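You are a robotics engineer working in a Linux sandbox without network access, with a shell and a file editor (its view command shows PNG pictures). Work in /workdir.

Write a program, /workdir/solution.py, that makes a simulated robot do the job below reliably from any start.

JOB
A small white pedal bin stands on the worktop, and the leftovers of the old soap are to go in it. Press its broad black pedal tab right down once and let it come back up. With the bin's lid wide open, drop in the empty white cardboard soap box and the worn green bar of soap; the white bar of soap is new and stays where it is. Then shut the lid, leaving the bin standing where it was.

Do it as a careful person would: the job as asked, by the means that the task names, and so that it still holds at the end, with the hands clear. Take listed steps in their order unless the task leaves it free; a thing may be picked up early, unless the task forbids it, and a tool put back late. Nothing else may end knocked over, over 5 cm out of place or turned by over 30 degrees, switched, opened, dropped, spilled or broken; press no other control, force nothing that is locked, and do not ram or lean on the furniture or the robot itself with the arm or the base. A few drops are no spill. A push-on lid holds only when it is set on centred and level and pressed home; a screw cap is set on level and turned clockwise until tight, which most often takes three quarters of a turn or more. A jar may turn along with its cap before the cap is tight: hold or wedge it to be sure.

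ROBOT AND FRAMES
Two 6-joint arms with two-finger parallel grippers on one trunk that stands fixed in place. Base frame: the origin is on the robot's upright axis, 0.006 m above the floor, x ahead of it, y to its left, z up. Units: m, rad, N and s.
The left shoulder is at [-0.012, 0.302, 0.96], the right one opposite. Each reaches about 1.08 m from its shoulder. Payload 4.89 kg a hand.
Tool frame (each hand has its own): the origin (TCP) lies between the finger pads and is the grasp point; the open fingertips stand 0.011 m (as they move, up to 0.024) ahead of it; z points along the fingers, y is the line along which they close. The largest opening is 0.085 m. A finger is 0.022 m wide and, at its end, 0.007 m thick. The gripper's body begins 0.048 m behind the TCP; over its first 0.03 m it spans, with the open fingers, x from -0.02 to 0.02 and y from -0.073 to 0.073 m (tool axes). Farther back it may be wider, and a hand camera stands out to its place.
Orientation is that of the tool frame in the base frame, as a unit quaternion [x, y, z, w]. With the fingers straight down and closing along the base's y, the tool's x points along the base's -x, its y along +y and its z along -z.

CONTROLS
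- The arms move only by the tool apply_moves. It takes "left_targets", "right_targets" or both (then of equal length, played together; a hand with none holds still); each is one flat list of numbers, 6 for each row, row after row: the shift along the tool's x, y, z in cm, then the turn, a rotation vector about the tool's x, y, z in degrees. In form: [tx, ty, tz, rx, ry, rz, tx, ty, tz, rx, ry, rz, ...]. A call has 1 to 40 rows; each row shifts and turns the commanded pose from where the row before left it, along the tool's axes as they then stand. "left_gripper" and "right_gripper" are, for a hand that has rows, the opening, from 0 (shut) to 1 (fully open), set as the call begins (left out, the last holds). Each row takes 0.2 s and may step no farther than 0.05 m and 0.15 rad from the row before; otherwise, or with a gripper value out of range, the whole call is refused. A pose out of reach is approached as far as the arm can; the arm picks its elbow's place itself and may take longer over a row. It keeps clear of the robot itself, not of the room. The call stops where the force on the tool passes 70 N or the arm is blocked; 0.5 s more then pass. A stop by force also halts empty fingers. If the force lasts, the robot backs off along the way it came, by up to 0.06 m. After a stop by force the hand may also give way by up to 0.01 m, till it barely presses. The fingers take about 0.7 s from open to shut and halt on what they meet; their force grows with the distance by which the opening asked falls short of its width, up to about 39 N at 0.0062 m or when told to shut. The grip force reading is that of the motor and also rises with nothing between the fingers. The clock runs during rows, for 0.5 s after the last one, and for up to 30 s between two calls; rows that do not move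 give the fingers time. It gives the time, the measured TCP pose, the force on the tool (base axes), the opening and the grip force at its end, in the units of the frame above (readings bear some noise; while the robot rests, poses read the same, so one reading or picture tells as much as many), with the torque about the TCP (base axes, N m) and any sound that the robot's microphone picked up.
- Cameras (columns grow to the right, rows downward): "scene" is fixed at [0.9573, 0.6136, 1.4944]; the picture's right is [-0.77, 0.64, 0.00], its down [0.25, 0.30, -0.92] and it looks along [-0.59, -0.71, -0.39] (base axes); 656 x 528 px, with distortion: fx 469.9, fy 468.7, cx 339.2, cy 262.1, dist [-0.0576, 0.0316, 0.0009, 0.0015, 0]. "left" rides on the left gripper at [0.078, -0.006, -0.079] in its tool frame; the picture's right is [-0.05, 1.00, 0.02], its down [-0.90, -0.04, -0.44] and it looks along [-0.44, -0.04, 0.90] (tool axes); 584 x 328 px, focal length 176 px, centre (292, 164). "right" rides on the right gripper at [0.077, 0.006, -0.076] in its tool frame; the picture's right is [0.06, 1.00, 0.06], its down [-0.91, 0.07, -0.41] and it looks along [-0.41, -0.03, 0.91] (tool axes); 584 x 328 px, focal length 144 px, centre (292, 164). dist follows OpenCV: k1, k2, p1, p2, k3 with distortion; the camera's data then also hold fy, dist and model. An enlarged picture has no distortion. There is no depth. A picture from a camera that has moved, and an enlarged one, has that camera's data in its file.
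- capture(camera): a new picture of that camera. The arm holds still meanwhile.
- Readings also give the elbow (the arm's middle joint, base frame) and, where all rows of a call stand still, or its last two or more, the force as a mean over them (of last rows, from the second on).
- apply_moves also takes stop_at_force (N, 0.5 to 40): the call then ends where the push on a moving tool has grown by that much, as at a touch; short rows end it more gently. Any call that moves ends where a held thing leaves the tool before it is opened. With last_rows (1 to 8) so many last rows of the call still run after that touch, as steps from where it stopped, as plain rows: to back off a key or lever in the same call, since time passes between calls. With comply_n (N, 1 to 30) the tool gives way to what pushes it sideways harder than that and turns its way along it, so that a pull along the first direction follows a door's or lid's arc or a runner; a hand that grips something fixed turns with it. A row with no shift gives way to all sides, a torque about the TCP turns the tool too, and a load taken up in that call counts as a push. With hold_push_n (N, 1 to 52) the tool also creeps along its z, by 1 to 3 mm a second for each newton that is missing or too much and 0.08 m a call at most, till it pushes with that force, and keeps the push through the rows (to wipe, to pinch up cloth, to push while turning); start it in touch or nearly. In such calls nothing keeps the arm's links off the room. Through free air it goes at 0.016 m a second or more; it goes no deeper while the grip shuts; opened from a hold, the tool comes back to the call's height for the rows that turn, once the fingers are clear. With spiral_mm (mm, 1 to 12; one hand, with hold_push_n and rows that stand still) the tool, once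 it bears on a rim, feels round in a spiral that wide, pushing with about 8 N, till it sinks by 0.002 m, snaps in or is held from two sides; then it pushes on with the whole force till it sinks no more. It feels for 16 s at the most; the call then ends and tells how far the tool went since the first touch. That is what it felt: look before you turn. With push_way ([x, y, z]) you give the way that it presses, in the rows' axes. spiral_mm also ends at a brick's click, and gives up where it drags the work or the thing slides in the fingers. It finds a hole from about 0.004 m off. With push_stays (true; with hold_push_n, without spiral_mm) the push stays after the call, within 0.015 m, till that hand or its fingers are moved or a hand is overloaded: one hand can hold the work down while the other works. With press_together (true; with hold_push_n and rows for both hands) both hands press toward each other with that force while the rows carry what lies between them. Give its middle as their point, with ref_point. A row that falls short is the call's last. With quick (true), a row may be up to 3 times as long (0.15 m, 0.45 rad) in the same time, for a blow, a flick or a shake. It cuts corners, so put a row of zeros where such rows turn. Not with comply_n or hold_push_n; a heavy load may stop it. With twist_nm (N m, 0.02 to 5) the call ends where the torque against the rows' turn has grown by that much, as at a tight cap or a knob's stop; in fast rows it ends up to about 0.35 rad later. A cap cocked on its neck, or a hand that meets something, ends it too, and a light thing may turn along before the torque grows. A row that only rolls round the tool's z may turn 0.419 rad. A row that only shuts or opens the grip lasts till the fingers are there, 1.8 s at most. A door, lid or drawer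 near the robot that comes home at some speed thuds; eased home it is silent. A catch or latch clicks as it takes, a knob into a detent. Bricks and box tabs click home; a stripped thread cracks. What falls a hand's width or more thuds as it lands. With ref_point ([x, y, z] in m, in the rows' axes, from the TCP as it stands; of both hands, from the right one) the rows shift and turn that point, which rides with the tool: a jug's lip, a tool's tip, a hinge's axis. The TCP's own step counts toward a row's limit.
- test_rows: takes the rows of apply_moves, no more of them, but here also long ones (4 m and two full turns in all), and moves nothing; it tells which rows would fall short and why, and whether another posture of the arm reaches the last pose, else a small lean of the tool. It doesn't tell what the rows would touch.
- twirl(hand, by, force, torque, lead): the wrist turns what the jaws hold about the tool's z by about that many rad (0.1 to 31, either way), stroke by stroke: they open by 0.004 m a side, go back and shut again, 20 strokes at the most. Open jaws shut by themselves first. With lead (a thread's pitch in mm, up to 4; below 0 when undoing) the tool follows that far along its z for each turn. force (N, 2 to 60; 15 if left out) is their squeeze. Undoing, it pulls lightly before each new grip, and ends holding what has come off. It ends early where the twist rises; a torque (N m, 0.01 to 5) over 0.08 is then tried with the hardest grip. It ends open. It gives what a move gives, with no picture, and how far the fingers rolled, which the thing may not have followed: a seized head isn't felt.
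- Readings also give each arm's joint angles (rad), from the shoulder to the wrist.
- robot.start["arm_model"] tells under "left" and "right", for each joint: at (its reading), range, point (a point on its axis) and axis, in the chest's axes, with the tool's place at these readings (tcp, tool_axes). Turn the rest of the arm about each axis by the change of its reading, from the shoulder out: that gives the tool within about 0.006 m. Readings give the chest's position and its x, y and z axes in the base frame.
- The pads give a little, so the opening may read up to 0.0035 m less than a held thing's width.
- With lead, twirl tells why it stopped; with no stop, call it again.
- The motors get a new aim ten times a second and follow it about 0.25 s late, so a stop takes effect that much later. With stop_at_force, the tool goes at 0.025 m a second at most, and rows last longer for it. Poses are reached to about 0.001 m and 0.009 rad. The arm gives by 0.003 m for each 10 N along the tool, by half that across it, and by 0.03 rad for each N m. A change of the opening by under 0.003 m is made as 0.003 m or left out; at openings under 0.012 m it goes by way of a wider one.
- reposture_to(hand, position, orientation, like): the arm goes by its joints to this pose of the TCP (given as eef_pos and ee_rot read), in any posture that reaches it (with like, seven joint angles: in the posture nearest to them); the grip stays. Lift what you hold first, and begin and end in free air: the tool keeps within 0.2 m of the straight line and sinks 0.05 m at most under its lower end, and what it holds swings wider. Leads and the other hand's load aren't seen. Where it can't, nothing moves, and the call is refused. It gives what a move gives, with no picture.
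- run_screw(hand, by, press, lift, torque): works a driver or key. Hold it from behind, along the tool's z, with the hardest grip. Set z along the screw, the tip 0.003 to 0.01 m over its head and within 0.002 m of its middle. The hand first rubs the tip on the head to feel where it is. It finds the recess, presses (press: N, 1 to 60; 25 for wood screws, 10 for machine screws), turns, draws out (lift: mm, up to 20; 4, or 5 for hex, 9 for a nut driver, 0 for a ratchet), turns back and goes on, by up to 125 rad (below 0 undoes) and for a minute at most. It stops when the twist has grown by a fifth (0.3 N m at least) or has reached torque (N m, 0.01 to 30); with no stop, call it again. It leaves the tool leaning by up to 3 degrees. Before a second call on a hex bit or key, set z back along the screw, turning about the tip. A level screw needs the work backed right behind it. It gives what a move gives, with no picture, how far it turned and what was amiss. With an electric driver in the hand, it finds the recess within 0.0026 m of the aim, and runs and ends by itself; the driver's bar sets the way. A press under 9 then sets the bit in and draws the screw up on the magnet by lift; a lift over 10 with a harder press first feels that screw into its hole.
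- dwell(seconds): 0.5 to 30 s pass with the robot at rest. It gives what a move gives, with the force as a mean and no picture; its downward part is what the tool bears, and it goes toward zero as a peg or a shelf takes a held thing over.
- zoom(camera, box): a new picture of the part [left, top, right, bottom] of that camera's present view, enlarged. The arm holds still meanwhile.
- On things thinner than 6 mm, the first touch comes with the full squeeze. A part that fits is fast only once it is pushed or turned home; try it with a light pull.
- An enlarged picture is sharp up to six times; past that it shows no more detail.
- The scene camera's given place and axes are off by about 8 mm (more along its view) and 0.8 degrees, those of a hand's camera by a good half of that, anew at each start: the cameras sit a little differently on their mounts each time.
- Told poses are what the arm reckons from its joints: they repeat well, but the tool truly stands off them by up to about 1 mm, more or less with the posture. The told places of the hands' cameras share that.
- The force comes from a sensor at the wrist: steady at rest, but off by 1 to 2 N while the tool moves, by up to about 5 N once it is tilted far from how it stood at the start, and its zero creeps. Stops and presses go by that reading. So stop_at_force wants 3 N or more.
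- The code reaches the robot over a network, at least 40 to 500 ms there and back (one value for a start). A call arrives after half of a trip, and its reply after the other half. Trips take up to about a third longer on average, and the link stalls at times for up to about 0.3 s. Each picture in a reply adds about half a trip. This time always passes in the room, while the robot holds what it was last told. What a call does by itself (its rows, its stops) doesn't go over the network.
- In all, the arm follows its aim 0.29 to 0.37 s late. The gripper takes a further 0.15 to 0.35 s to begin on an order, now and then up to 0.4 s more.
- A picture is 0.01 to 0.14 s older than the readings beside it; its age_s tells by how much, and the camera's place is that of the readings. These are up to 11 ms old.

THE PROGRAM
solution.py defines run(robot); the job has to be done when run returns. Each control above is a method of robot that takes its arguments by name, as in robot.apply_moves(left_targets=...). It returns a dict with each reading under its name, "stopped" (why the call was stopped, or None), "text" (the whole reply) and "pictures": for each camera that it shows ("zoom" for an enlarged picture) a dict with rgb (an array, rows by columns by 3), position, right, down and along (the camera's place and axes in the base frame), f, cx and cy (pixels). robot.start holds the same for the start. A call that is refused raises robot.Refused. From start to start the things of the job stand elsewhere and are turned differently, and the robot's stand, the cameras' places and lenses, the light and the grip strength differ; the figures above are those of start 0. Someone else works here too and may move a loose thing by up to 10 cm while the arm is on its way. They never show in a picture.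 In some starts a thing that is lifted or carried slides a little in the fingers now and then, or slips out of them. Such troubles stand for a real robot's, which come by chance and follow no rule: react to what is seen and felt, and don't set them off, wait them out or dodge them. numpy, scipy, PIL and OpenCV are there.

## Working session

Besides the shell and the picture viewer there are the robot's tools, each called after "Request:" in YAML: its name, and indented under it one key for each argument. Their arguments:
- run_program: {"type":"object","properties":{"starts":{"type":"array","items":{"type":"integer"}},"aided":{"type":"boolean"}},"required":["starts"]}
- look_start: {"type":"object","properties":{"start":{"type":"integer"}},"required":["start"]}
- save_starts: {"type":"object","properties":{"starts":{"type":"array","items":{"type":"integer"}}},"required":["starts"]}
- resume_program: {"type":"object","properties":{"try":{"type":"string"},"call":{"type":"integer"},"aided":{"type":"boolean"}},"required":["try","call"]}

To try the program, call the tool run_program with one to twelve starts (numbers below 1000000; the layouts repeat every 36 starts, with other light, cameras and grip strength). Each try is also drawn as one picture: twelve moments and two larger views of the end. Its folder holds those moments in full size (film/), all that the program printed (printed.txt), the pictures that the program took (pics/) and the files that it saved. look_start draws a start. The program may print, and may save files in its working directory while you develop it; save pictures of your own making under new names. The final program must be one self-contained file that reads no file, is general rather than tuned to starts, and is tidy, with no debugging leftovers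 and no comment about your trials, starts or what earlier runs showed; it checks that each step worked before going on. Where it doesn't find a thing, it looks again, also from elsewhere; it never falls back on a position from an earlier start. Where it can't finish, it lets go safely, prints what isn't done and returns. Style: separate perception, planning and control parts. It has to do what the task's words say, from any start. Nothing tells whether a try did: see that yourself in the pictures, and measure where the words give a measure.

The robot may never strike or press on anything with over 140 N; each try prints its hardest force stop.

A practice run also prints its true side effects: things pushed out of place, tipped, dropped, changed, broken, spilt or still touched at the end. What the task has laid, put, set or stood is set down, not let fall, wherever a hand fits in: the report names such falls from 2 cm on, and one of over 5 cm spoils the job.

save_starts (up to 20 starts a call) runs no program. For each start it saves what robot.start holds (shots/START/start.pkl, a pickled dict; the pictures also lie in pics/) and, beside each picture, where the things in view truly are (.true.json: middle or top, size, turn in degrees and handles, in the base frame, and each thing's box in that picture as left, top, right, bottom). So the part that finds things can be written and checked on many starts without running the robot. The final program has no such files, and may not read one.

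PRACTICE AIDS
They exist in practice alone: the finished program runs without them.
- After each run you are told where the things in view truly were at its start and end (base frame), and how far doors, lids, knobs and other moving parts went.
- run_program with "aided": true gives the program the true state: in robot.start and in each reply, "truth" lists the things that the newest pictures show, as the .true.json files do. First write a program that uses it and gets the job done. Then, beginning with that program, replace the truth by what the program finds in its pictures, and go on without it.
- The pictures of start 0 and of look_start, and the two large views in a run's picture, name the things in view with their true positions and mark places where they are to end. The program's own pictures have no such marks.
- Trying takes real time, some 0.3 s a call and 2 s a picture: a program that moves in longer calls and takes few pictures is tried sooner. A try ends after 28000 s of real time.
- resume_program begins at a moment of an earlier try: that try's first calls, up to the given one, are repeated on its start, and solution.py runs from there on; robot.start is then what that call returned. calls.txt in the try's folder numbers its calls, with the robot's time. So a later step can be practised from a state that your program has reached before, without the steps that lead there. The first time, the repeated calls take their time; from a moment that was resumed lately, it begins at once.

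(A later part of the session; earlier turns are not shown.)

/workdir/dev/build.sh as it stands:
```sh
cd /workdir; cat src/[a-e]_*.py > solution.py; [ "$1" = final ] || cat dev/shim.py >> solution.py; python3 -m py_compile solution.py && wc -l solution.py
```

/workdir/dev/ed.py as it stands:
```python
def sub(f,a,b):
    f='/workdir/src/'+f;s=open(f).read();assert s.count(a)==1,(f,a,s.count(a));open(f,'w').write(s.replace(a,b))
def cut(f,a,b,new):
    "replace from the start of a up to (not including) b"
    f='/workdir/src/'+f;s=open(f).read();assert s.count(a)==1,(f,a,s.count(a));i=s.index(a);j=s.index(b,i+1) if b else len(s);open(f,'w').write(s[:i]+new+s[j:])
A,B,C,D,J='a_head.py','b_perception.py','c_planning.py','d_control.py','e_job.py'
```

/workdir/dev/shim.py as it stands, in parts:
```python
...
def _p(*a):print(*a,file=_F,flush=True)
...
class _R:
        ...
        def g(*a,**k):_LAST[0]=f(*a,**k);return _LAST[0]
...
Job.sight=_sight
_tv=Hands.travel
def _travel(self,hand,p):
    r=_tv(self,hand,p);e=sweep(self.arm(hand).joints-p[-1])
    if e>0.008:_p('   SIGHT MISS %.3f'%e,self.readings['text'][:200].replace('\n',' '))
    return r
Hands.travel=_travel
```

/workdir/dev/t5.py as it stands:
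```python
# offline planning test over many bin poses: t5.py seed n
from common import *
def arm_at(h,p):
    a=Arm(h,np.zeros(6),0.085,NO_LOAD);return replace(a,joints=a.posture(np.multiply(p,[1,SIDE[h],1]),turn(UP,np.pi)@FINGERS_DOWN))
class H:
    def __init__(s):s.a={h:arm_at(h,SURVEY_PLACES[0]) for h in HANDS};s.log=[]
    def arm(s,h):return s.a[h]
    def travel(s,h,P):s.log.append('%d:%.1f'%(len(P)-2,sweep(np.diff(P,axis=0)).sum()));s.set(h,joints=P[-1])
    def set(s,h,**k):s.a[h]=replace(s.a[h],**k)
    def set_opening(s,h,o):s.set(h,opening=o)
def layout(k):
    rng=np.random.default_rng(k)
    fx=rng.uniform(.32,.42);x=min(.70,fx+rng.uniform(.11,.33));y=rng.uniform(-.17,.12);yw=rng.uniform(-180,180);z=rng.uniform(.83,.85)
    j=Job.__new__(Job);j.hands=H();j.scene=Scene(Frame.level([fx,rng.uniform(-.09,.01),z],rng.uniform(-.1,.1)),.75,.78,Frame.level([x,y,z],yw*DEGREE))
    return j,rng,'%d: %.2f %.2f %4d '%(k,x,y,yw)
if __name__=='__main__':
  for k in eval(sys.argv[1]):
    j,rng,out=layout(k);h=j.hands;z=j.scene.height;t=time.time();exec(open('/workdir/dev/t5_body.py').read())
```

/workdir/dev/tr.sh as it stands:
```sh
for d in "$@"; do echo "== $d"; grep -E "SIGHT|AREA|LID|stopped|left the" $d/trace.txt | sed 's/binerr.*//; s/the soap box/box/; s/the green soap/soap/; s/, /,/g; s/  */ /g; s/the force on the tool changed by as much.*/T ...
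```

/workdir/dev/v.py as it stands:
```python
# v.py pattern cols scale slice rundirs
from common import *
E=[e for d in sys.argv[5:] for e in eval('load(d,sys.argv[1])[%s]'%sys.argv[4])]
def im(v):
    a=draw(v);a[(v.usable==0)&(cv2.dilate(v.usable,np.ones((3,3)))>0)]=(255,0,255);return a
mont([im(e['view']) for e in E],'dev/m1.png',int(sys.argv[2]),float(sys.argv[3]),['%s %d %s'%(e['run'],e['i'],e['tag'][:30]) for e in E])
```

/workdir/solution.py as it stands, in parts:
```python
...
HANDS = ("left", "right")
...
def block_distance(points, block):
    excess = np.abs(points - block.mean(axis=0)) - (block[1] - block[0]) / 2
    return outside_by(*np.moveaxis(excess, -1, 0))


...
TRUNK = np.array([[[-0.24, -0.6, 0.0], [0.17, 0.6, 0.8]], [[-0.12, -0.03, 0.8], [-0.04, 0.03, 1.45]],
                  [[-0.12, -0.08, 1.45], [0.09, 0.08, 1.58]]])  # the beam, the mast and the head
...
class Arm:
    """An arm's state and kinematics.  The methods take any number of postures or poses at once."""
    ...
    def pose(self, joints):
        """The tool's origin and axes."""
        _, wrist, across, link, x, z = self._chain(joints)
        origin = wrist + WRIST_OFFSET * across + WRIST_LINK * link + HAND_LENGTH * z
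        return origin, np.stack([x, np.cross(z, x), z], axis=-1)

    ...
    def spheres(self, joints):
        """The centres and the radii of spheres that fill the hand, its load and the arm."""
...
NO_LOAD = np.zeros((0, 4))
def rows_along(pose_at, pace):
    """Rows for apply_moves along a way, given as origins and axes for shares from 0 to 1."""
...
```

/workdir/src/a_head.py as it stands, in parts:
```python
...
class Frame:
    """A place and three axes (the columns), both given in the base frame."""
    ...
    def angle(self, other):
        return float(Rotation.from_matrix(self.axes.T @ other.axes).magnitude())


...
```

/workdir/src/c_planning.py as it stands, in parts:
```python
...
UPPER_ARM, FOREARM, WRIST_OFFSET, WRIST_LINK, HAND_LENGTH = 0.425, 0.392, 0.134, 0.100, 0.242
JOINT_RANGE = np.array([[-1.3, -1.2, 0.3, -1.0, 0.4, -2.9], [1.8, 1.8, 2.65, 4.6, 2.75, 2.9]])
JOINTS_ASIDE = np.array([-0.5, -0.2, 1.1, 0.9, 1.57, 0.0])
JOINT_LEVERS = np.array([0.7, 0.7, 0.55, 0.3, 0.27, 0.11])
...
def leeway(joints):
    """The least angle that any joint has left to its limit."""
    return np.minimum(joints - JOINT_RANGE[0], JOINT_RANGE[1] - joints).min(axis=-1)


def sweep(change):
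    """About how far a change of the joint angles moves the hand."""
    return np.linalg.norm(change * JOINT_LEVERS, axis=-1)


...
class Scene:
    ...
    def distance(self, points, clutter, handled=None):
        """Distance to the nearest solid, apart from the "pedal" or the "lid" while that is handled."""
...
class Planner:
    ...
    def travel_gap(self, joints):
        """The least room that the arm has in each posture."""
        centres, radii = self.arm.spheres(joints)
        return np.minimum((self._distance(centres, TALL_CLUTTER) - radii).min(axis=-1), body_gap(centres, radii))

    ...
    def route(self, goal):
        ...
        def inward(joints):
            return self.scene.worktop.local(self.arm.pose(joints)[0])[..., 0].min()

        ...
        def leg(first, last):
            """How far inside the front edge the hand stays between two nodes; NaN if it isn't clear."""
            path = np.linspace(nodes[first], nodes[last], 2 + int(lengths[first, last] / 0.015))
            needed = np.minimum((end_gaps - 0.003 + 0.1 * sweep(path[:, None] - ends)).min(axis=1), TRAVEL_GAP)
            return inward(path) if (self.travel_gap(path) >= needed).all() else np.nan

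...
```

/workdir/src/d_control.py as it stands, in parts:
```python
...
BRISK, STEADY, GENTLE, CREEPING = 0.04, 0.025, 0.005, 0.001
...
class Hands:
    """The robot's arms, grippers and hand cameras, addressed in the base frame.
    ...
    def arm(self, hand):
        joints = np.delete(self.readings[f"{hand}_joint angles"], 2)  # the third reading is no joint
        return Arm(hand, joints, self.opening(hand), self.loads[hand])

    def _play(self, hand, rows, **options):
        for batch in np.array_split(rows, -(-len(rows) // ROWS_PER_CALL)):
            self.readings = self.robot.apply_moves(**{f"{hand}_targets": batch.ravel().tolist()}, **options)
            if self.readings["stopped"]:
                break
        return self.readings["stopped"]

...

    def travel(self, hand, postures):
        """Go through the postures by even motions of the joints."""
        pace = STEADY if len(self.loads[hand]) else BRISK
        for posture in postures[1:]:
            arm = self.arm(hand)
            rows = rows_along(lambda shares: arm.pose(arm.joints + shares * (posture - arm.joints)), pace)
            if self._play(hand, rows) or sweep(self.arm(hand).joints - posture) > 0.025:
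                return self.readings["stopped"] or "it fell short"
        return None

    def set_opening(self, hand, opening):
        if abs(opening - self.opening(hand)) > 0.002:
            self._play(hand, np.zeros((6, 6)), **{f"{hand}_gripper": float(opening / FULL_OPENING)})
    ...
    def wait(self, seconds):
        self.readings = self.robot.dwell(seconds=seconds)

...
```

```bash
cd /workdir; bash dev/tr.sh runs/020_start44 runs/020_start73 runs/020_start76; OMP_NUM_THREADS=1 python3 dev/v.py note_loose 2 1 0:2 runs/020_start76; bash dev/build.sh
```

```text
== runs/020_start44
 LID 68.0 true 68.2 pedal 6.5 ; SIGHT MISS 0.014 time_s: 77.0 left_eef_pos: [0.534,-0.0661,1.2621] left_ee_rot: [-0.076,0.954,0.151,0.246] left_contact_force: [-0.2,-0.8,0.0] left_moment: [0.12,-0.03,0
 LID 94.5 true 94.0 pedal -0.0 ; SIGHT box ok ('0.73',[0.556,0.387,0.861],78,0.0175) true ([0.556,0.386,0.866],80.0,0)
 SIGHT box ok ('0.82',[0.554,0.385,0.861],81,0.0175) true ([0.556,0.386,0.866],80.0,0)
 SIGHT box ok ('0.95',[0.555,0.382,0.861],81,0.0175) true ([0.556,0.386,0.866],80.0,0)
 LID 95.5 true 94.0 pedal -0.0 ; AREA True; SIGHT soap ok ('0.92',[0.507,-0.389,0.854],82,0.011) true ([0.505,-0.389,0.853],82.0,0)
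 SIGHT soap ok ('0.94',[0.507,-0.39,0.854],82,0.011) true ([0.505,-0.389,0.853],82.0,0)
 SIGHT soap ok ('0.93',[0.505,-0.391,0.854],81,0.011) true ([0.505,-0.389,0.853],82.0,0)
 LID 89.5 true 94.0 pedal -0.0 ; AREA True; SIGHT MISS 0.025 time_s: 237.1 left_eef_pos: [0.476,0.3026,1.4276] left_ee_rot: [0.668,0.626,-0.193,0.353] left_contact_force: [0.5,-1.0,0.6] left_moment: [0.11,0.07,-0.
 SIGHT MISS 0.009 time_s: 265.0 left_eef_pos: [0.2746,0.1109,1.3685] left_ee_rot: [0.031,0.889,-0.266,0.371] left_contact_force: [2.2,-2.2,0.4] left_moment: [0.18,0.22,0.
 LID 0.0 true -0.0 pedal -0.0 ;
== runs/020_start73
 LID 69.5 true 68.2 pedal 6.5 ; LID 95.5 true 94.0 pedal -0.0 ; SIGHT box ok ('0.85',[0.434,0.348,0.858],81,0.0175) true ([0.435,0.346,0.862],81.0,0)
 SIGHT box ok ('0.92',[0.434,0.348,0.858],81,0.0175) true ([0.435,0.346,0.862],81.0,0)
 SIGHT box ok ('0.93',[0.435,0.345,0.858],81,0.0175) true ([0.435,0.346,0.862],81.0,0)
 LID 95.0 true 94.0 pedal -0.0 ; AREA True; SIGHT soap ok ('0.94',[0.42,-0.402,0.852],63,0.011) true ([0.417,-0.404,0.85],63.0,0)
 SIGHT soap ok ('0.97',[0.419,-0.401,0.852],63,0.011) true ([0.417,-0.404,0.85],63.0,0)
 SIGHT soap ok ('0.97',[0.418,-0.401,0.852],62,0.011) true ([0.417,-0.404,0.85],63.0,0)
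 LID 94.5 true 94.0 pedal -0.0 ; AREA True; LID -1.5 true -0.0 pedal -0.0 ;
== runs/020_start76
 LID 69.0 true 68.2 pedal 6.5 ; LID 95.5 true 94.0 pedal -0.0 ; SIGHT MISS 0.010 time_s: 113.7 left_eef_pos: [0.5239,0.4266,1.4072] left_ee_rot: [0.612,0.681,-0.161,0.368] left_contact_force: [0.0,-2.3,0.1] left_moment: [0.22,0.03,0.

1767 solution.py
```

View /workdir/dev/m1.png

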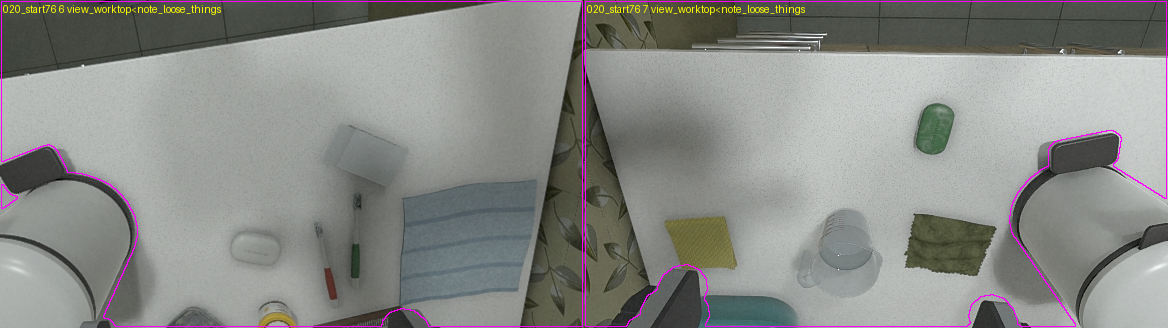

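```bash
cd /workdir; grep -B2 -A3 "MISS" runs/020_start44/trace.txt | cut -c1-150; python3 - <<'E'
s=open('dev/shim.py').read()
s=s.replace("""if e>0.008:_p('   SIGHT MISS %.3f'%e,self.readings['text'][:200].replace('\\n',' '))""","""if e>0.006:
        d=(self.arm(hand).joints-p[-1]).round(3);t=self.readings['text'].split('chest axes')[-1][50:].replace('\\n',' ');self.wait(.5);_p('   SIGHT MISS %.3f -> %.3f'%(e,sweep(self.arm(hand).joints-p[-1])),d,t)""")
open('dev/shim.py','w').write(s)
E
bash dev/build.sh
```

```text
74.2 r travel<go_to<swing_back 9 [0.3176, -0.3275, 1.0866] F [0.6, -0.1, 0.3] w 0.0 27.9  
77.0 r travel<go_to<swing_back 11 [0.2633, -0.1754, 1.3442] F [0.7, 0.3, 0.2] w 0.0 28.2  
   SIGHT MISS 0.014 time_s: 77.0 left_eef_pos: [0.534, -0.0661, 1.2621] left_ee_rot: [-0.076, 0.954, 0.151, 0.246] left_contact_force: [-0.2, -0.8, 0.
81.7 l move<feel<swing_back 20 [0.5187, 0.0214, 1.2837] F [0.5, -1.0, -0.1] w 0.0 18.2  
86.0 l move<swing_back<open_by_pedal 10 [0.5269, -0.0238, 1.2788] F [0.4, -0.2, 0.3] w 0.0 18.5  
   LID 94.5 true 94.0 pedal -0.0 binerr [2.6 1.2 1. ]
--
   AREA True
237.1 r travel<go_to<take_up 15 [0.5186, -0.4374, 1.4162] F [0.1, 0.5, 0.7] w 0.0756 0.0  
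   SIGHT MISS 0.025 time_s: 237.1 left_eef_pos: [0.476, 0.3026, 1.4276] left_ee_rot: [0.668, 0.626, -0.193, 0.353] left_contact_force: [0.5, -1.0, 0.6
243.6 l set_opening<reach_for_lid<shut_lid 6 [0.4757, 0.3025, 1.4278] F [0.7, -0.6, 0.6] w 0.0 27.7  
246.0 l travel<go_to<reach_for_lid 9 [0.5368, 0.123, 1.3242] F [0.5, 0.1, 0.7] w 0.0 28.0  
254.2 l move<feel<shut_lid 36 [0.5596, -0.0158, 1.2752] F [0.3, -0.2, 0.3] w 0.0 28.7  
256.5 l move<shut_lid 8 [0.5381, 0.1236, 1.3245] F [0.5, -0.6, -0.1] w 0.0 27.9  thud
265.0 l travel<go_to<take_up 21 [0.2746, 0.1109, 1.3685] F [2.2, -2.2, 0.4] w 0.0 28.2  
   SIGHT MISS 0.009 time_s: 265.0 left_eef_pos: [0.2746, 0.1109, 1.3685] left_ee_rot: [0.031, 0.889, -0.266, 0.371] left_contact_force: [2.2, -2.2, 0.
   LID 0.0 true -0.0 pedal -0.0 binerr [2.6 1.2 1. ]
1768 solution.py
```

Request:
run_program:
  starts: [76,77,79,80]
  aided: true

```text
start 76: the program ran to its end; ended at 337 s after 130 calls; force stops 0; side effects: none; picture: runs/021_start76/film.png
truly, at the start (base frame, m): pedal middle [0.553, 0.031, 0.87], turned to -0.0 degrees (shut 0.0, open 6.0); pedal bin lid middle [0.665, 0.07, 1.074], turned to -0.0 degrees (shut 0.0, open 94.0); empty soap box middle [0.551, 0.536, 0.855], turned -114.0 degrees; pedal bin middle [0.666, 0.07, 0.944], turned -71.0 degrees; bar of soap middle [0.55, -0.194, 0.842], turned 178.0 degrees
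truly, at the end (base frame, m): pedal middle [0.553, 0.031, 0.87], turned to -0.0 degrees (shut 0.0, open 6.0); pedal bin lid middle [0.665, 0.07, 1.074], turned to -0.0 degrees (shut 0.0, open 94.0); empty soap box middle [0.664, 0.068, 0.879], turned -124.0 degrees; pedal bin middle [0.666, 0.07, 0.944], turned -71.0 degrees; bar of soap middle [0.67, 0.05, 0.9], turned 170.0 degrees
truly, parts that move: pedal turns from 0 (shut) to 6 (open) degrees: -0 at the start, -0 to 6.5 on the way, -0 at the end; pedal bin lid turns from 0 (shut) to 94 (open) degrees: -0 at the start, -0 to 94 on the way, -0 at the end; right wash counter cupboard door turns from 0 (shut) to 94 (open) degrees: 0 at the start, 0 to 0 on the way, 0 at the end; top left wash counter drawer slides from 0 (shut) to 605 (open) mm: 0 at the start, 0 to 0 on the way, 0 at the end; second left wash counter drawer slides from 0 (shut) to 605 (open) mm: 0 at the start, 0 to 0 on the way, 0 at the end; third left wash counter drawer slides from 0 (shut) to 605 (open) mm: 0 at the start, 0 to 0 on the way, 0 at the end; top right wash counter drawer slides from 0 (shut) to 605 (open) mm: 0 at the start, 0 to 0 on the way, 0 at the end; left wall cabinet door turns from 0 (shut) to 108 (open) degrees: 0 at the start, 0 to 0 on the way, 0 at the end
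Trying again, as the fingers didn't close on the soap box.
The soap box and the green soap are in the bin, and its lid is shut.
cpu 35 pics 35

start 77: the program ran to its end; ended at 242 s after 88 calls; force stops 0; side effects: none; picture: runs/021_start77/film.png
truly, at the start (base frame, m): pedal middle [0.603, 0.135, 0.883], turned to -0.0 degrees (shut 0.0, open 6.0); pedal bin lid middle [0.689, 0.053, 1.087], turned to -0.0 degrees (shut 0.0, open 94.0); empty soap box middle [0.458, 0.378, 0.867], turned -153.0 degrees; pedal bin middle [0.69, 0.052, 0.956], turned -134.0 degrees; bar of soap middle [0.438, -0.117, 0.855], turned 50.0 degrees
truly, at the end (base frame, m): pedal middle [0.603, 0.135, 0.883], turned to -0.0 degrees (shut 0.0, open 6.0); pedal bin lid middle [0.689, 0.053, 1.087], turned to -0.0 degrees (shut 0.0, open 94.0); empty soap box middle [0.691, 0.059, 0.891], turned -174.0 degrees; pedal bin middle [0.69, 0.052, 0.956], turned -134.0 degrees; bar of soap middle [0.708, 0.083, 0.912], turned 80.0 degrees
truly, parts that move: pedal turns from 0 (shut) to 6 (open) degrees: -0 at the start, -0 to 6.5 on the way, -0 at the end; pedal bin lid turns from 0 (shut) to 94 (open) degrees: -0 at the start, -0 to 94 on the way, -0 at the end; top left wash counter drawer slides from 0 (shut) to 605 (open) mm: 0 at the start, 0 to 0 on the way, 0 at the end; left wash counter cupboard door turns from 0 (shut) to 94 (open) degrees: 0 at the start, 0 to 0 on the way, 0 at the end; second left wash counter drawer slides from 0 (shut) to 605 (open) mm: 0 at the start, 0 to 0 on the way, 0 at the end; right wash counter cupboard door turns from 0 (shut) to 94 (open) degrees: 0 at the start, 0 to 0 on the way, 0 at the end; right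 wall cabinet door turns from 0 (shut) to 108 (open) degrees: 0 at the start, 0 to 0 on the way, 0 at the end; soap pump slides from 0 (shut) to 13 (open) mm: -0 at the start, -0 to -0 on the way, -0 at the end
The soap box and the green soap are in the bin, and its lid is shut.
cpu 24 pics 24

start 79: the program ran to its end; ended at 389 s after 130 calls; force stops 0; side effects: none; picture: runs/021_start79/film.png
truly, at the start (base frame, m): pedal middle [0.464, -0.04, 0.874], turned to -0.0 degrees (shut 0.0, open 6.0); pedal bin lid middle [0.443, -0.157, 1.078], turned to -0.0 degrees (shut 0.0, open 94.0); empty soap box middle [0.498, 0.086, 0.858], turned 102.0 degrees; pedal bin middle [0.443, -0.158, 0.947], turned 170.0 degrees; bar of soap middle [0.462, -0.418, 0.846], turned 49.0 degrees
truly, at the end (base frame, m): pedal middle [0.464, -0.04, 0.874], turned to -0.0 degrees (shut 0.0, open 6.0); pedal bin lid middle [0.443, -0.157, 1.078], turned to -0.0 degrees (shut 0.0, open 94.0); empty soap box middle [0.446, -0.166, 0.882], turned 79.0 degrees; pedal bin middle [0.443, -0.158, 0.947], turned 170.0 degrees; bar of soap middle [0.452, -0.16, 0.904], turned 18.0 degrees
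truly, parts that move: pedal turns from 0 (shut) to 6 (open) degrees: -0 at the start, -0 to 6.5 on the way, -0 at the end; pedal bin lid turns from 0 (shut) to 94 (open) degrees: -0 at the start, -0 to 94 on the way, -0 at the end; left wash counter cupboard door turns from 0 (shut) to 94 (open) degrees: 0 at the start, 0 to 0 on the way, 0 at the end; top right wash counter drawer slides from 0 (shut) to 605 (open) mm: 0 at the start, 0 to 0 on the way, 0 at the end; second right wash counter drawer slides from 0 (shut) to 605 (open) mm: -0 at the start, -0 to -0 on the way, -0 at the end; right wash counter cupboard door turns from 0 (shut) to 94 (open) degrees: 0 at the start, 0 to 0 on the way, 0 at the end
Trying again, as the right arm was stopped (it fell short).
Trying again, as the right arm was stopped (it fell short).
Trying again, as the right arm was stopped (it fell short).
Trying again, as the right arm was stopped (it fell short).
Trying again, as the right arm was stopped (it fell short).
Trying again, as the right arm was stopped (it fell short).
Trying again, as the right arm was stopped (it fell short).
The soap box and the green soap are in the bin, and its lid is shut.
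cpu 83 pics 24

start 80: the program ran to its end; ended at 281 s after 106 calls; force stops 0; side effects: none; picture: runs/021_start80/film.png
truly, at the start (base frame, m): pedal middle [0.586, -0.182, 0.878], turned to -0.0 degrees (shut 0.0, open 6.0); pedal bin lid middle [0.566, -0.066, 1.082], turned to -0.0 degrees (shut 0.0, open 94.0); empty soap box middle [0.542, 0.296, 0.863], turned 80.0 degrees; pedal bin middle [0.566, -0.064, 0.952], turned 10.0 degrees; bar of soap middle [0.516, -0.303, 0.85], turned -94.0 degrees
truly, at the end (base frame, m): pedal middle [0.587, -0.182, 0.878], turned to -0.0 degrees (shut 0.0, open 6.0); pedal bin lid middle [0.566, -0.065, 1.082], turned to -0.0 degrees (shut 0.0, open 94.0); empty soap box middle [0.56, -0.069, 0.887], turned 30.0 degrees; pedal bin middle [0.566, -0.064, 0.952], turned 10.0 degrees; bar of soap middle [0.532, -0.089, 0.908], turned -19.0 degrees
truly, parts that move: pedal turns from 0 (shut) to 6 (open) degrees: -0 at the start, -0 to 6.5 on the way, -0 at the end; pedal bin lid turns from 0 (shut) to 94 (open) degrees: -0 at the start, -0 to 91.1 on the way, -0 at the end; top left wash counter drawer slides from 0 (shut) to 605 (open) mm: 0 at the start, 0 to 0 on the way, 0 at the end; second left wash counter drawer slides from 0 (shut) to 605 (open) mm: 0 at the start, 0 to 0 on the way, 0 at the end; conditioner bottle flip lid turns from 0 (shut) to 150 (open) degrees: -0 at the start, -0 to -0 on the way, -0 at the end; top right wash counter drawer slides from 0 (shut) to 605 (open) mm: 0 at the start, 0 to 0 on the way, 0 at the end; right wash counter cupboard door turns from 0 (shut) to 94 (open) degrees: 0 at the start, 0 to 0 on the way, 0 at the end
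Trying again, as the right arm was stopped (it fell short).
The soap box and the green soap are in the bin, and its lid is shut.
cpu 35 pics 26
```

```bash
cd /workdir; grep -h -B1 "MISS" runs/021_start*/trace.txt | grep -v '^--' | cut -c1-260
```

```text
26.0 r travel<go_to<take_up 16 [0.5738, -0.2937, 1.4202] F [1.4, -0.2, -0.5] w 0.0853 0.0  
   SIGHT MISS 0.006 -> 0.006 [ 0.002  0.005 -0.009 -0.005  0.003  0.002] 0.0, 1.0]]
91.2 r travel<go_to<swing_back 13 [0.6478, -0.2181, 1.3671] F [1.6, 0.1, -0.7] w 0.0 34.7  
   SIGHT MISS 0.006 -> 0.007 [-0.004 -0.002  0.009  0.002 -0.003 -0.002] 0]]
136.2 l travel<go_to<take_up 9 [0.5231, 0.4263, 1.4069] F [0.1, -2.1, -0.1] w 0.0853 0.0  
   SIGHT MISS 0.009 -> 0.007 [-0.    -0.008  0.011  0.012 -0.003  0.007] , [0.0001, 0.0001, 1.0]]
147.6 r travel<go_to<take_up 9 [0.5724, -0.2939, 1.4174] F [1.5, 0.5, -0.6] w 0.0853 0.1  
   SIGHT MISS 0.006 -> 0.004 [-0.003 -0.004  0.009 -0.    -0.006 -0.008] 0.0, 1.0]]
167.8 l travel<go_to<take_up 1 [0.597, 0.4397, 1.4165] F [0.0, -2.2, 0.6] w 0.0853 0.2  
   SIGHT MISS 0.013 -> 0.012 [-0.002 -0.009  0.018  0.017 -0.003  0.006] 0.0, 1.0]]
250.2 l travel<go_to<take_up 24 [0.6604, 0.0009, 1.1854] F [-0.6, 0.4, 0.4] w 0.0853 0.1  
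   SIGHT MISS 0.007 -> 0.005 [-0.002  0.005 -0.01  -0.009 -0.003  0.001] .0001, 0.0, 1.0]]
295.1 l travel<go_to<take_up 1 [0.5975, 0.4386, 1.4182] F [-0.1, -2.0, 0.4] w 0.0853 0.0  
   SIGHT MISS 0.007 -> 0.007 [ 0.004  0.005 -0.01  -0.002  0.004  0.004] 0]]
309.2 r travel<go_to<take_up 31 [0.5726, -0.2938, 1.4163] F [1.4, 0.1, 0.2] w 0.0756 0.2  
   SIGHT MISS 0.006 -> 0.005 [-0.002 -0.004  0.01   0.005 -0.002 -0.005] 0.0, 1.0]]
158.6 l travel<go_to<take_up 30 [0.542, 0.3606, 1.4473] F [0.1, 0.0, -0.1] w 0.0851 0.2  
   SIGHT MISS 0.011 -> 0.011 [ 0.004  0.009 -0.016 -0.008  0.004  0.001] 0.0, 1.0]]
195.5 r travel<go_to<drop_in 3 [0.6908, 0.0534, 1.1514] F [0.3, 0.2, -1.2] w 0.049 7.4  
   SIGHT MISS 0.006 -> 0.008 [-0.001 -0.003  0.009  0.009 -0.003 -0.002] 01, 0.0001, 1.0]]
39.0 r travel<go_to<reach_for_pedal 10 [0.2182, -0.2373, 1.4109] F [-0.3, -1.3, -2.3] w 0.0851 0.0  
   SIGHT MISS 0.069 -> 0.069 [-0.091 -0.013 -0.022 -0.062 -0.04  -0.082]  [0.0001, -0.0003, 1.0]]
43.8 l travel<go_to<take_up 12 [0.4181, 0.2864, 1.334] F [1.1, 1.3, -1.4] w 0.0 32.3  
   SIGHT MISS 0.008 -> 0.006 [-0.003 -0.01   0.006  0.009 -0.003  0.002] 0.0, 1.0]]
62.9 r travel<go_to<reach_for_pedal 10 [0.2188, -0.2375, 1.4103] F [-0.3, -1.2, -1.8] w 0.0851 0.0  
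   SIGHT MISS 0.094 -> 0.093 [-0.124 -0.018 -0.026 -0.083 -0.049 -0.116]  [0.0002, -0.0001, 1.0]]
85.6 r travel<go_to<reach_for_pedal 10 [0.2188, -0.2365, 1.4102] F [0.0, -1.3, -3.0] w 0.0851 0.0  
   SIGHT MISS 0.059 -> 0.059 [-0.077 -0.01  -0.017 -0.053 -0.039 -0.075] 001, 1.0]]
91.4 r travel<go_to<take_up 10 [0.2188, -0.2365, 1.4103] F [-1.0, -1.1, -1.8] w 0.0851 0.1  
   SIGHT MISS 0.831 -> 0.831 [ 0.667 -0.76   0.652  0.643  0.13   1.357] 0]]
110.9 r travel<go_to<reach_for_pedal 10 [0.235, -0.2451, 1.4155] F [0.2, -1.1, -1.9] w 0.0851 0.1  
   SIGHT MISS 0.177 -> 0.179 [-0.224  0.03  -0.085 -0.179 -0.084 -0.27 ] 0.0, 1.0]]
119.8 r travel<go_to<take_up 4 [0.4092, -0.4915, 1.4521] F [-0.2, 0.2, -1.4] w 0.0851 0.0  
   SIGHT MISS 0.008 -> 0.006 [-0.005 -0.008  0.008 -0.001 -0.005 -0.006] 01, 0.0003, 1.0]]
135.6 r travel<go_to<reach_for_pedal 10 [0.2188, -0.2371, 1.4101] F [-0.4, -1.4, -2.4] w 0.0851 0.0  
   SIGHT MISS 0.044 -> 0.044 [-0.058 -0.006 -0.014 -0.039 -0.026 -0.055] 0.0, 1.0]]
157.9 r travel<go_to<reach_for_pedal 10 [0.2186, -0.2368, 1.4098] F [0.5, -1.3, -2.7] w 0.0851 0.1  
   SIGHT MISS 0.061 -> 0.059 [-0.079 -0.008 -0.021 -0.059 -0.037 -0.076]  [0.0001, -0.0001, 1.0]]
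181.0 r travel<go_to<reach_for_pedal 10 [0.2181, -0.2377, 1.4099] F [-0.6, -1.2, -2.6] w 0.0851 0.1  
   SIGHT MISS 0.017 -> 0.017 [-0.023 -0.005 -0.003 -0.011 -0.009 -0.02 ]  [-0.0002, 0.0002, 1.0]]
248.5 r travel<go_to<take_up 16 [0.4097, -0.493, 1.4522] F [-0.7, -0.4, -1.9] w 0.0 35.0  
   SIGHT MISS 0.007 -> 0.009 [-0.005 -0.006  0.008  0.002 -0.003 -0.008] .0, 0.0002, 1.0]]
292.7 l travel<go_to<take_up 8 [0.517, -0.1447, 1.1885] F [-0.5, 0.0, -1.3] w 0.0851 0.0  
   SIGHT MISS 0.006 -> 0.006 [ 0.    -0.005  0.008  0.008  0.002  0.005] 001, 1.0]]
349.7 r travel<go_to<take_up 10 [0.4328, -0.0897, 1.1895] F [-0.3, -1.4, -1.4] w 0.0755 0.1  
   SIGHT MISS 0.006 -> 0.006 [-0.003 -0.006  0.005  0.008 -0.005 -0.004] 0]]
366.6 r travel<go_to<reach_for_lid 6 [0.4314, -0.3504, 1.3145] F [-1.1, -0.7, -0.5] w 0.0 35.6  
   SIGHT MISS 0.007 -> 0.004 [-0.002 -0.007  0.008  0.007  0.002  0.   ] 0, -0.0001, 1.0]]
387.2 r travel<go_to<take_up 16 [0.1878, -0.2778, 1.4089] F [0.0, -2.0, -1.7] w 0.0 35.0  
   SIGHT MISS 0.015 -> 0.013 [-0.019 -0.008  0.005  0.006 -0.012 -0.023] 1, -0.0002, 1.0]]
67.3 l travel<go_to<open_by_pedal 4 [0.517, -0.1203, 1.2844] F [-0.2, 0.9, 0.1] w 0.0 31.4  
   SIGHT MISS 0.007 -> 0.007 [-0.002  0.003 -0.01  -0.01  -0.005  0.001] 0.0, 1.0]]
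82.2 r travel<go_to<swing_back 11 [0.2641, -0.1766, 1.34] F [0.6, -0.1, -1.2] w 0.0 33.2  
   SIGHT MISS 0.041 -> 0.037 [ 0.05   0.022 -0.007  0.016  0.047  0.029] 01, 0.0001, 1.0]]
103.9 l travel<go_to<take_up 12 [0.2744, 0.1076, 1.3661] F [0.5, 0.8, 0.5] w 0.0 31.2  
   SIGHT MISS 0.008 -> 0.008 [-0.009 -0.004  0.004  0.004 -0.009 -0.006] 1, -0.0001, 1.0]]
```

```bash
cd /workdir; grep -E " (3[0-9])\.[0-9] s" runs/021_start79/calls.txt; grep -E " (8[0-2]|79)\.[0-9] s" runs/021_start80/calls.txt; bash dev/build.sh final; cat > dev/probe.py <<'E'

def run(robot):
    np.set_printoptions(precision=3,suppress=True,linewidth=200)
    R=robot.start;print(R['text'][-700:])
    arms={h:Arm(h,np.delete(R[h+'_joint angles'],2),min(R[h+'_width'],.085),NO_LOAD) for h in HANDS}
    c,r=arms['right'].spheres(arms['right'].joints);c2,r2=arms['left'].spheres(arms['left'].joints)
    for b in TRUNK:
        d=block_distance(c,b)-r;i=d.argmin();print('trunk',i-len(c),d[i],c[i])
    D=cdist(c,c2)-r[:,None]-r2;i,j=np.unravel_index(D.argmin(),D.shape);print('other',i-len(c),j-len(c),D.min(),c[i],c2[j])
    D=(cdist(c,c)-r[:,None]-r)[:-21,-16:];print('self',D.min())
    a=arms['right']
    for dq in (0.1,-0.1):
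        rows=rows_along(lambda s:a.pose(a.joints+s*np.array([dq,0,0,0,0,0])),.02)
        print(dq,robot.test_rows(right_targets=rows.ravel().tolist()))
E
cat dev/probe.py >> solution.py
```

```text
13 32.9 s apply_moves
14 35.9 s apply_moves
15 39.0 s apply_moves
36 79.3 s apply_moves
37 82.2 s apply_moves
1701 solution.py
```

Request:
resume_program:
  try: "runs/021_start79"
  call: 15

```text
start 79: the program ran to its end; ended at 40 s after 2 calls; force stops 0; side effects: none; picture: runs/022_start79/film.png
truly, at the start (base frame, m): pedal middle [0.464, -0.04, 0.874], turned to -0.0 degrees (shut 0.0, open 6.0); pedal bin lid middle [0.443, -0.157, 1.078], turned to -0.0 degrees (shut 0.0, open 94.0); empty soap box middle [0.498, 0.086, 0.858], turned 102.0 degrees; pedal bin middle [0.443, -0.158, 0.947], turned 170.0 degrees; bar of soap middle [0.462, -0.418, 0.846], turned 49.0 degrees
truly, at the end (base frame, m): pedal middle [0.464, -0.04, 0.874], turned to -0.0 degrees (shut 0.0, open 6.0); pedal bin lid middle [0.443, -0.157, 1.078], turned to -0.0 degrees (shut 0.0, open 94.0); empty soap box middle [0.498, 0.086, 0.858], turned 102.0 degrees; pedal bin middle [0.443, -0.158, 0.947], turned 170.0 degrees; bar of soap middle [0.462, -0.418, 0.846], turned 49.0 degrees; bar of soap middle [0.681, 0.222, 0.849], turned -113.0 degrees; toothbrush middle [0.703, 0.309, 0.843], turned 146.0 degrees; soap dish middle [0.833, 0.087, 0.847], turned -43.0 degrees; wiping rag middle [0.649, -0.272, 0.84], its own corners [[0.726, -0.207, 0.836], [0.699, -0.351, 0.837], [0.668, -0.351, 0.836], [0.71, -0.212, 0.844]], 54% lying open; lid middle [0.841, 0.217, 0.883], turned -145.0 degrees; body butter jar middle [0.841, 0.217, 0.859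], turned -145.0 degrees
truly, parts that move: pedal turns from 0 (shut) to 6 (open) degrees: -0 at the start, -0 to -0 on the way, -0 at the end; pedal bin lid turns from 0 (shut) to 94 (open) degrees: -0 at the start, -0 to -0 on the way, -0 at the end
t_force: [0.3, 0.8, -1.5]
left_moment: [-0.21, 0.05, -0.03]
left_width: 0.0
left_finger_force: 32.1
left_joint angles: [0.211, 0.072, 0.0, 1.908, 2.007, 0.96, -0.209]
left_elbow: [0.088, 0.4069, 1.384]
right_eef_pos: [0.218, -0.2374, 1.4112]
right_ee_rot: [-0.22, 0.931, 0.05, 0.286]
right_contact_force: [-0.3, -1.3, -2.3]
right_moment: [0.18, -0.2, 0.06]
right_width: 0.0851
right_finger_force: 0.1
right_joint angles: [-0.361, -0.848, 0.0, 1.428, 1.028, 1.175, -0.737]
right_elbow: [-0.236, -0.3009, 1.2411]
right joints allow a turn about the tool's z of: [3.84, -2.443]
chest position: [-0.0001, -0.0004, 0.96]
chest axes: [[1.0, -0.0001, -0.0001], [0.0001, 1.0, 0.0003], [0.0001, -0.0003, 1.0]]
trunk -1 0.08499999999999992 [ 0.06 -0.42  0.96]
trunk -7 0.0818067681476424 [-0.185 -0.167  1.241]
trunk -41 0.12035541474656238 [ 0.163 -0.186  1.439]
other -7 -5 0.37537435044443657 [-0.185 -0.167  1.241] [0.05  0.285 1.214]
self 0.09299277141523181
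0.1 {'stopped': None, 'text': 'every row is in reach', 'every row is in reach': '', 'pictures': {}}
-0.1 {'stopped': None, 'text': 'every row is in reach', 'every row is in reach': '', 'pictures': {}}
```

Request:
resume_program:
  try: "runs/021_start80"
  call: 37

```text
start 80: the program ran to its end; ended at 82 s after 2 calls; force stops 0; side effects: bin lid is still touched; picture: runs/023_start80/film.png
truly, at the start (base frame, m): pedal middle [0.586, -0.182, 0.878], turned to -0.0 degrees (shut 0.0, open 6.0); pedal bin lid middle [0.566, -0.066, 1.082], turned to -0.0 degrees (shut 0.0, open 94.0); empty soap box middle [0.542, 0.296, 0.863], turned 80.0 degrees; pedal bin middle [0.566, -0.064, 0.952], turned 10.0 degrees; bar of soap middle [0.516, -0.303, 0.85], turned -94.0 degrees
truly, at the end (base frame, m): pedal middle [0.587, -0.182, 0.878], turned to -0.0 degrees (shut 0.0, open 6.0); pedal bin lid middle [0.555, 0.004, 1.163], turned to 66.5 degrees (shut 0.0, open 94.0); empty soap box middle [0.542, 0.296, 0.863], turned 80.0 degrees; pedal bin middle [0.566, -0.064, 0.952], turned 10.0 degrees; bar of soap middle [0.516, -0.303, 0.85], turned -94.0 degrees
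truly, parts that move: pedal turns from 0 (shut) to 6 (open) degrees: -0 at the start, -0 to 6.5 on the way, -0 at the end; pedal bin lid turns from 0 (shut) to 94 (open) degrees: -0 at the start, -0 to 68.2 on the way, 66.5 at the end
contact_force: [-0.2, 0.5, 0.5]
left_moment: [-0.12, -0.02, -0.07]
left_width: 0.0
left_finger_force: 31.7
left_joint angles: [0.799, 0.456, 0.0, 0.834, 1.381, 2.154, 0.942]
left_elbow: [0.1849, 0.2809, 1.3418]
right_eef_pos: [0.264, -0.1766, 1.3399]
right_ee_rot: [0.263, 0.853, 0.326, 0.312]
right_contact_force: [0.6, -0.1, -1.2]
right_moment: [0.1, -0.08, -0.01]
right_width: 0.0
right_finger_force: 32.8
right_joint angles: [0.269, -0.909, 0.0, 1.995, 2.009, 1.377, 0.962]
right_elbow: [-0.2651, -0.502, 1.221]
right joints allow a turn about the tool's z of: [2.094, -4.014]
chest position: [-0.0001, 0.0002, 0.9601]
chest axes: [[1.0, 0.0, 0.0001], [0.0, 1.0, -0.0001], [-0.0001, 0.0001, 1.0]]
trunk -1 0.08499999999999992 [ 0.06 -0.42  0.96]
trunk -24 0.1946047451455247 [ 0.141 -0.156  1.363]
trunk -24 0.1000489728370271 [ 0.141 -0.156  1.363]
other -31 -21 0.09060445889912543 [ 0.232 -0.166  1.418] [ 0.347 -0.067  1.449]
self 0.09310472448556491
0.1 {'stopped': None, 'text': 'every row is in reach', 'every row is in reach': '', 'pictures': {}}
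-0.1 {'stopped': None, 'text': 'every row is in reach', 'every row is in reach': '', 'pictures': {}}
```

```bash
cd /workdir; bash dev/build.sh final; cat > dev/probe.py <<'E'

def run(robot):
    np.set_printoptions(precision=3,suppress=True,linewidth=200)
    R=robot.start;print([l for l in R['text'].split('\n') if not l.startswith(('left','right','chest'))])
    def arm():return Arm('right',np.delete(R['right_joint angles'],2),min(R['right_width'],.085),NO_LOAD)
    q0=arm().joints
    d=np.array([-0.091,-0.013,-0.022,-0.062,-0.04,-0.082]) if q0[0]<0 else np.array([0.05,0.022,-0.007,0.016,0.047,0.029])
    for goal in (q0-d,q0-2*d,q0+d,q0-d):
        a=arm();rows=rows_along(lambda s:a.pose(a.joints+s*(goal-a.joints)),.02).ravel().tolist()
        print(robot.test_rows(right_targets=rows)['text'])
        R=robot.apply_moves(right_targets=rows);print(len(rows)//6,arm().joints-q0,R['right_eef_pos'],a.pose(goal)[0],[l for l in R['text'].split('\n') if not l.startswith(('left','right','chest'))])
E
cat dev/probe.py >> solution.py
```

```text
1701 solution.py
```

Request:
resume_program:
  try: "runs/021_start79"
  call: 15

```text
start 79: the program ran to its end; ended at 46 s after 8 calls; force stops 0; side effects: none; picture: runs/024_start79/film.png
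truly, at the start (base frame, m): pedal middle [0.464, -0.04, 0.874], turned to -0.0 degrees (shut 0.0, open 6.0); pedal bin lid middle [0.443, -0.157, 1.078], turned to -0.0 degrees (shut 0.0, open 94.0); empty soap box middle [0.498, 0.086, 0.858], turned 102.0 degrees; pedal bin middle [0.443, -0.158, 0.947], turned 170.0 degrees; bar of soap middle [0.462, -0.418, 0.846], turned 49.0 degrees
truly, at the end (base frame, m): pedal middle [0.464, -0.04, 0.874], turned to -0.0 degrees (shut 0.0, open 6.0); pedal bin lid middle [0.443, -0.157, 1.078], turned to -0.0 degrees (shut 0.0, open 94.0); empty soap box middle [0.498, 0.086, 0.858], turned 102.0 degrees; pedal bin middle [0.443, -0.158, 0.947], turned 170.0 degrees; bar of soap middle [0.462, -0.418, 0.846], turned 49.0 degrees; bar of soap middle [0.681, 0.222, 0.849], turned -113.0 degrees; toothbrush middle [0.703, 0.309, 0.843], turned 146.0 degrees; soap dish middle [0.833, 0.087, 0.847], turned -43.0 degrees; wiping rag middle [0.649, -0.272, 0.84], its own corners [[0.726, -0.207, 0.836], [0.699, -0.351, 0.837], [0.668, -0.351, 0.836], [0.71, -0.212, 0.844]], 54% lying open; lid middle [0.841, 0.217, 0.883], turned -145.0 degrees; body butter jar middle [0.841, 0.217, 0.859], turned -145.0 degrees
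truly, parts that move: pedal turns from 0 (shut) to 6 (open) degrees: -0 at the start, -0 to -0 on the way, -0 at the end; pedal bin lid turns from 0 (shut) to 94 (open) degrees: -0 at the start, -0 to -0 on the way, -0 at the end
['time_s: 39.0']
every row is in reach
1 [0.015 0.002 0.008 0.012 0.003 0.006] [0.2192, -0.2364, 1.4095] [ 0.218 -0.237  1.409] ['time_s: 40.5']
every row is in reach
1 [ 0.001  0.     0.01   0.    -0.002 -0.007] [0.2193, -0.2366, 1.4076] [ 0.22  -0.236  1.408] ['time_s: 42.1']
every row is in reach
1 [-0.056 -0.007 -0.016 -0.04  -0.027 -0.05 ] [0.2183, -0.2357, 1.413] [ 0.219 -0.235  1.413] ['time_s: 43.8']
every row is in reach
1 [0.038 0.008 0.008 0.024 0.017 0.032] [0.219, -0.2375, 1.4098] [ 0.218 -0.237  1.409] ['time_s: 45.4']
```

Request:
resume_program:
  try: "runs/021_start80"
  call: 37

```text
start 80: the program ran to its end; ended at 87 s after 8 calls; force stops 0; side effects: bin lid is still touched; picture: runs/025_start80/film.png
truly, at the start (base frame, m): pedal middle [0.586, -0.182, 0.878], turned to -0.0 degrees (shut 0.0, open 6.0); pedal bin lid middle [0.566, -0.066, 1.082], turned to -0.0 degrees (shut 0.0, open 94.0); empty soap box middle [0.542, 0.296, 0.863], turned 80.0 degrees; pedal bin middle [0.566, -0.064, 0.952], turned 10.0 degrees; bar of soap middle [0.516, -0.303, 0.85], turned -94.0 degrees
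truly, at the end (base frame, m): pedal middle [0.587, -0.182, 0.878], turned to -0.0 degrees (shut 0.0, open 6.0); pedal bin lid middle [0.555, 0.004, 1.163], turned to 66.5 degrees (shut 0.0, open 94.0); empty soap box middle [0.542, 0.296, 0.863], turned 80.0 degrees; pedal bin middle [0.566, -0.064, 0.952], turned 10.0 degrees; bar of soap middle [0.516, -0.303, 0.85], turned -94.0 degrees
truly, parts that move: pedal turns from 0 (shut) to 6 (open) degrees: -0 at the start, -0 to -0 on the way, -0 at the end; pedal bin lid turns from 0 (shut) to 94 (open) degrees: -0 at the start, -0 to 66.6 on the way, 66.5 at the end
['time_s: 82.2']
every row is in reach
1 [-0.06  -0.026  0.012 -0.012 -0.058 -0.035] [0.2636, -0.1783, 1.3385] [ 0.263 -0.178  1.339] ['time_s: 83.3']
every row is in reach
1 [-0.091 -0.039  0.01  -0.033 -0.084 -0.053] [0.2624, -0.1801, 1.3383] [ 0.263 -0.18   1.338] ['time_s: 84.4']
every row is in reach
1 [0.038 0.014 0.    0.019 0.031 0.024] [0.2637, -0.174, 1.3411] [ 0.265 -0.174  1.341] ['time_s: 85.4']
every row is in reach
1 [-0.028 -0.013  0.003 -0.011 -0.019 -0.016] [0.2635, -0.1793, 1.3399] [ 0.263 -0.178  1.339] ['time_s: 86.5']
```

```bash
cd /workdir/dev; python3 - <<'E'
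from ed import *
sub(C,'''    """The least angle that any joint has left to its limit."""
    return np.minimum(joints - JOINT_RANGE[0], JOINT_RANGE[1] - joints).min(axis=-1)
''','''    """The least angle left to any joint's limit, or until the wrist is over the shoulder, where the arm may flip."""
    _, lift, bend, pitch, _, _ = np.moveaxis(joints, -1, 0)
    reach = UPPER_ARM * np.sin(lift) + FOREARM * np.sin(lift + bend) + WRIST_LINK * np.cos(lift + bend - pitch)
    to_limits = np.minimum(joints - JOINT_RANGE[0], JOINT_RANGE[1] - joints).min(axis=-1)
    return np.minimum(to_limits, (reach - LEAST_REACH) / UPPER_ARM)
''')
sub(C,"JOINTS_ASIDE =","LEAST_REACH = 0.08\nJOINTS_ASIDE =")
sub(C,"return inward(path) if (self.travel_gap(path) >= needed).all() else np.nan","return inward(path) if leeway(path).min() > -0.08 and (self.travel_gap(path) >= needed).all() else np.nan")
cut(D,"    def travel(self","    def set_opening",'''    def travel(self, hand, postures):
        """Go through the postures by even motions of the joints."""
        pace = STEADY if len(self.loads[hand]) else BRISK
        for posture in postures[1:]:
            arm = self.arm(hand)
            self._play(hand, rows_along(lambda shares: arm.pose(arm.joints + shares * (posture - arm.joints)), pace))
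            goal, tool = Frame(*arm.pose(posture)), self.tool(hand)
            if self.readings["stopped"] or tool.distance(goal) > 0.015 or tool.angle(goal) > 0.08:
                return self.readings["stopped"] or "it fell short"
        return None

''')
s=open('shim.py').read()
i=s.index('_tv=Hands.travel')
open('shim.py','w').write(s[:i]+'''_tv=Hands.travel
def _travel(self,hand,p):
    r=_tv(self,hand,p);e=sweep(self.arm(hand).joints-p[-1]);g=Frame(*self.arm(hand).pose(p[-1]));d=g.distance(self.tool(hand))
    if e>0.02 or d>0.005:_p('   SIGHT MISS %.3f %.3f %.3f'%(e,d,g.angle(self.tool(hand))))
    return r
Hands.travel=_travel
''')
E
cd ..; bash dev/build.sh; bash dev/tr.sh runs/021_start76 | grep -v MISS
export OMP_NUM_THREADS=1; time (timeout 560 python3 -u dev/t5.py "range(0,36)" > /tmp/a.txt & timeout 560 python3 -u dev/t5.py "range(36,72)" > /tmp/b.txt; wait); cat /tmp/a.txt /tmp/b.txt
```

```text
1772 solution.py
== runs/021_start76
 LID 95.5 true 94.0 pedal -0.0 ; SIGHT box no ('0.26',[0.486,0.02,0.851],168,0.0175) true ([0.551,0.536,0.855],66.0,0)
 SIGHT box no ('0.26',[0.481,0.021,0.851],0,0.0175) true ([0.551,0.536,0.855],66.0,0)
 SIGHT box no ('0.26',[0.846,-0.019,0.851],102,0.0175) true ([0.551,0.536,0.855],66.0,0)
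 SIGHT box no ('0.27',[0.492,0.089,0.851],39,0.0175) true ([0.551,0.536,0.855],66.0,0)
 SIGHT box no ('0.29',[1.006,0.216,0.851],63,0.0175) true ([0.551,0.536,0.855],66.0,0)
 SIGHT box no ('0.22',[0.478,-0.123,0.851],96,0.0175) true ([0.551,0.536,0.855],66.0,0)
 SIGHT box no ('0.20',[0.86,-0.07,0.851],84,0.0175) true ([0.551,0.536,0.855],66.0,0)
 SIGHT box ok ('0.73',[0.553,0.535,0.851],66,0.0175) true ([0.551,0.536,0.855],66.0,0)
 SIGHT box ok ('0.81',[0.55,0.534,0.851],66,0.0175) true ([0.551,0.536,0.855],66.0,0)
 SIGHT box ok ('0.79',[0.552,0.537,0.851],66,0.0175) true ([0.551,0.536,0.855],66.0,0)
201.1 l move<feel<pick_up 33 [0.551,0.534,0.8727] F [0.3,0.0,0.6] w 0.0853 0.0 stopped in row 33 (left hand): TOUCH
 SIGHT box ok ('0.80',[0.552,0.596,0.851],66,0.0175) true ([0.552,0.594,0.855],64.0,0)
 SIGHT box ok ('0.83',[0.553,0.595,0.851],66,0.0175) true ([0.552,0.594,0.855],64.0,0)
 SIGHT box ok ('0.81',[0.554,0.596,0.851],66,0.0175) true ([0.552,0.594,0.855],64.0,0)
 AREA True; SIGHT soap ok ('0.98',[0.553,-0.194,0.844],-3,0.011) true ([0.55,-0.194,0.842],178.0,0)
 SIGHT soap ok ('0.96',[0.552,-0.192,0.844],-2,0.011) true ([0.55,-0.194,0.842],178.0,0)
 LID -0.5 true -0.0 pedal -0.0 ;
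5: 0.69 -0.02  -77 press r c1.0 swing c0.4 t37
57: 0.60 0.07  -57 press r c1.0 swing c0.3 t33
63: 0.70 -0.11    1 press l c2.2 swing c0.4 t5
64: 0.64 -0.15  -65 press r c1.0 swing c1.4 t40
67: 0.50 -0.02  -72 press r c1.1 swing c0.4 t16
real	9m5.814s
user	15m48.670s
sys	1m11.393s
```

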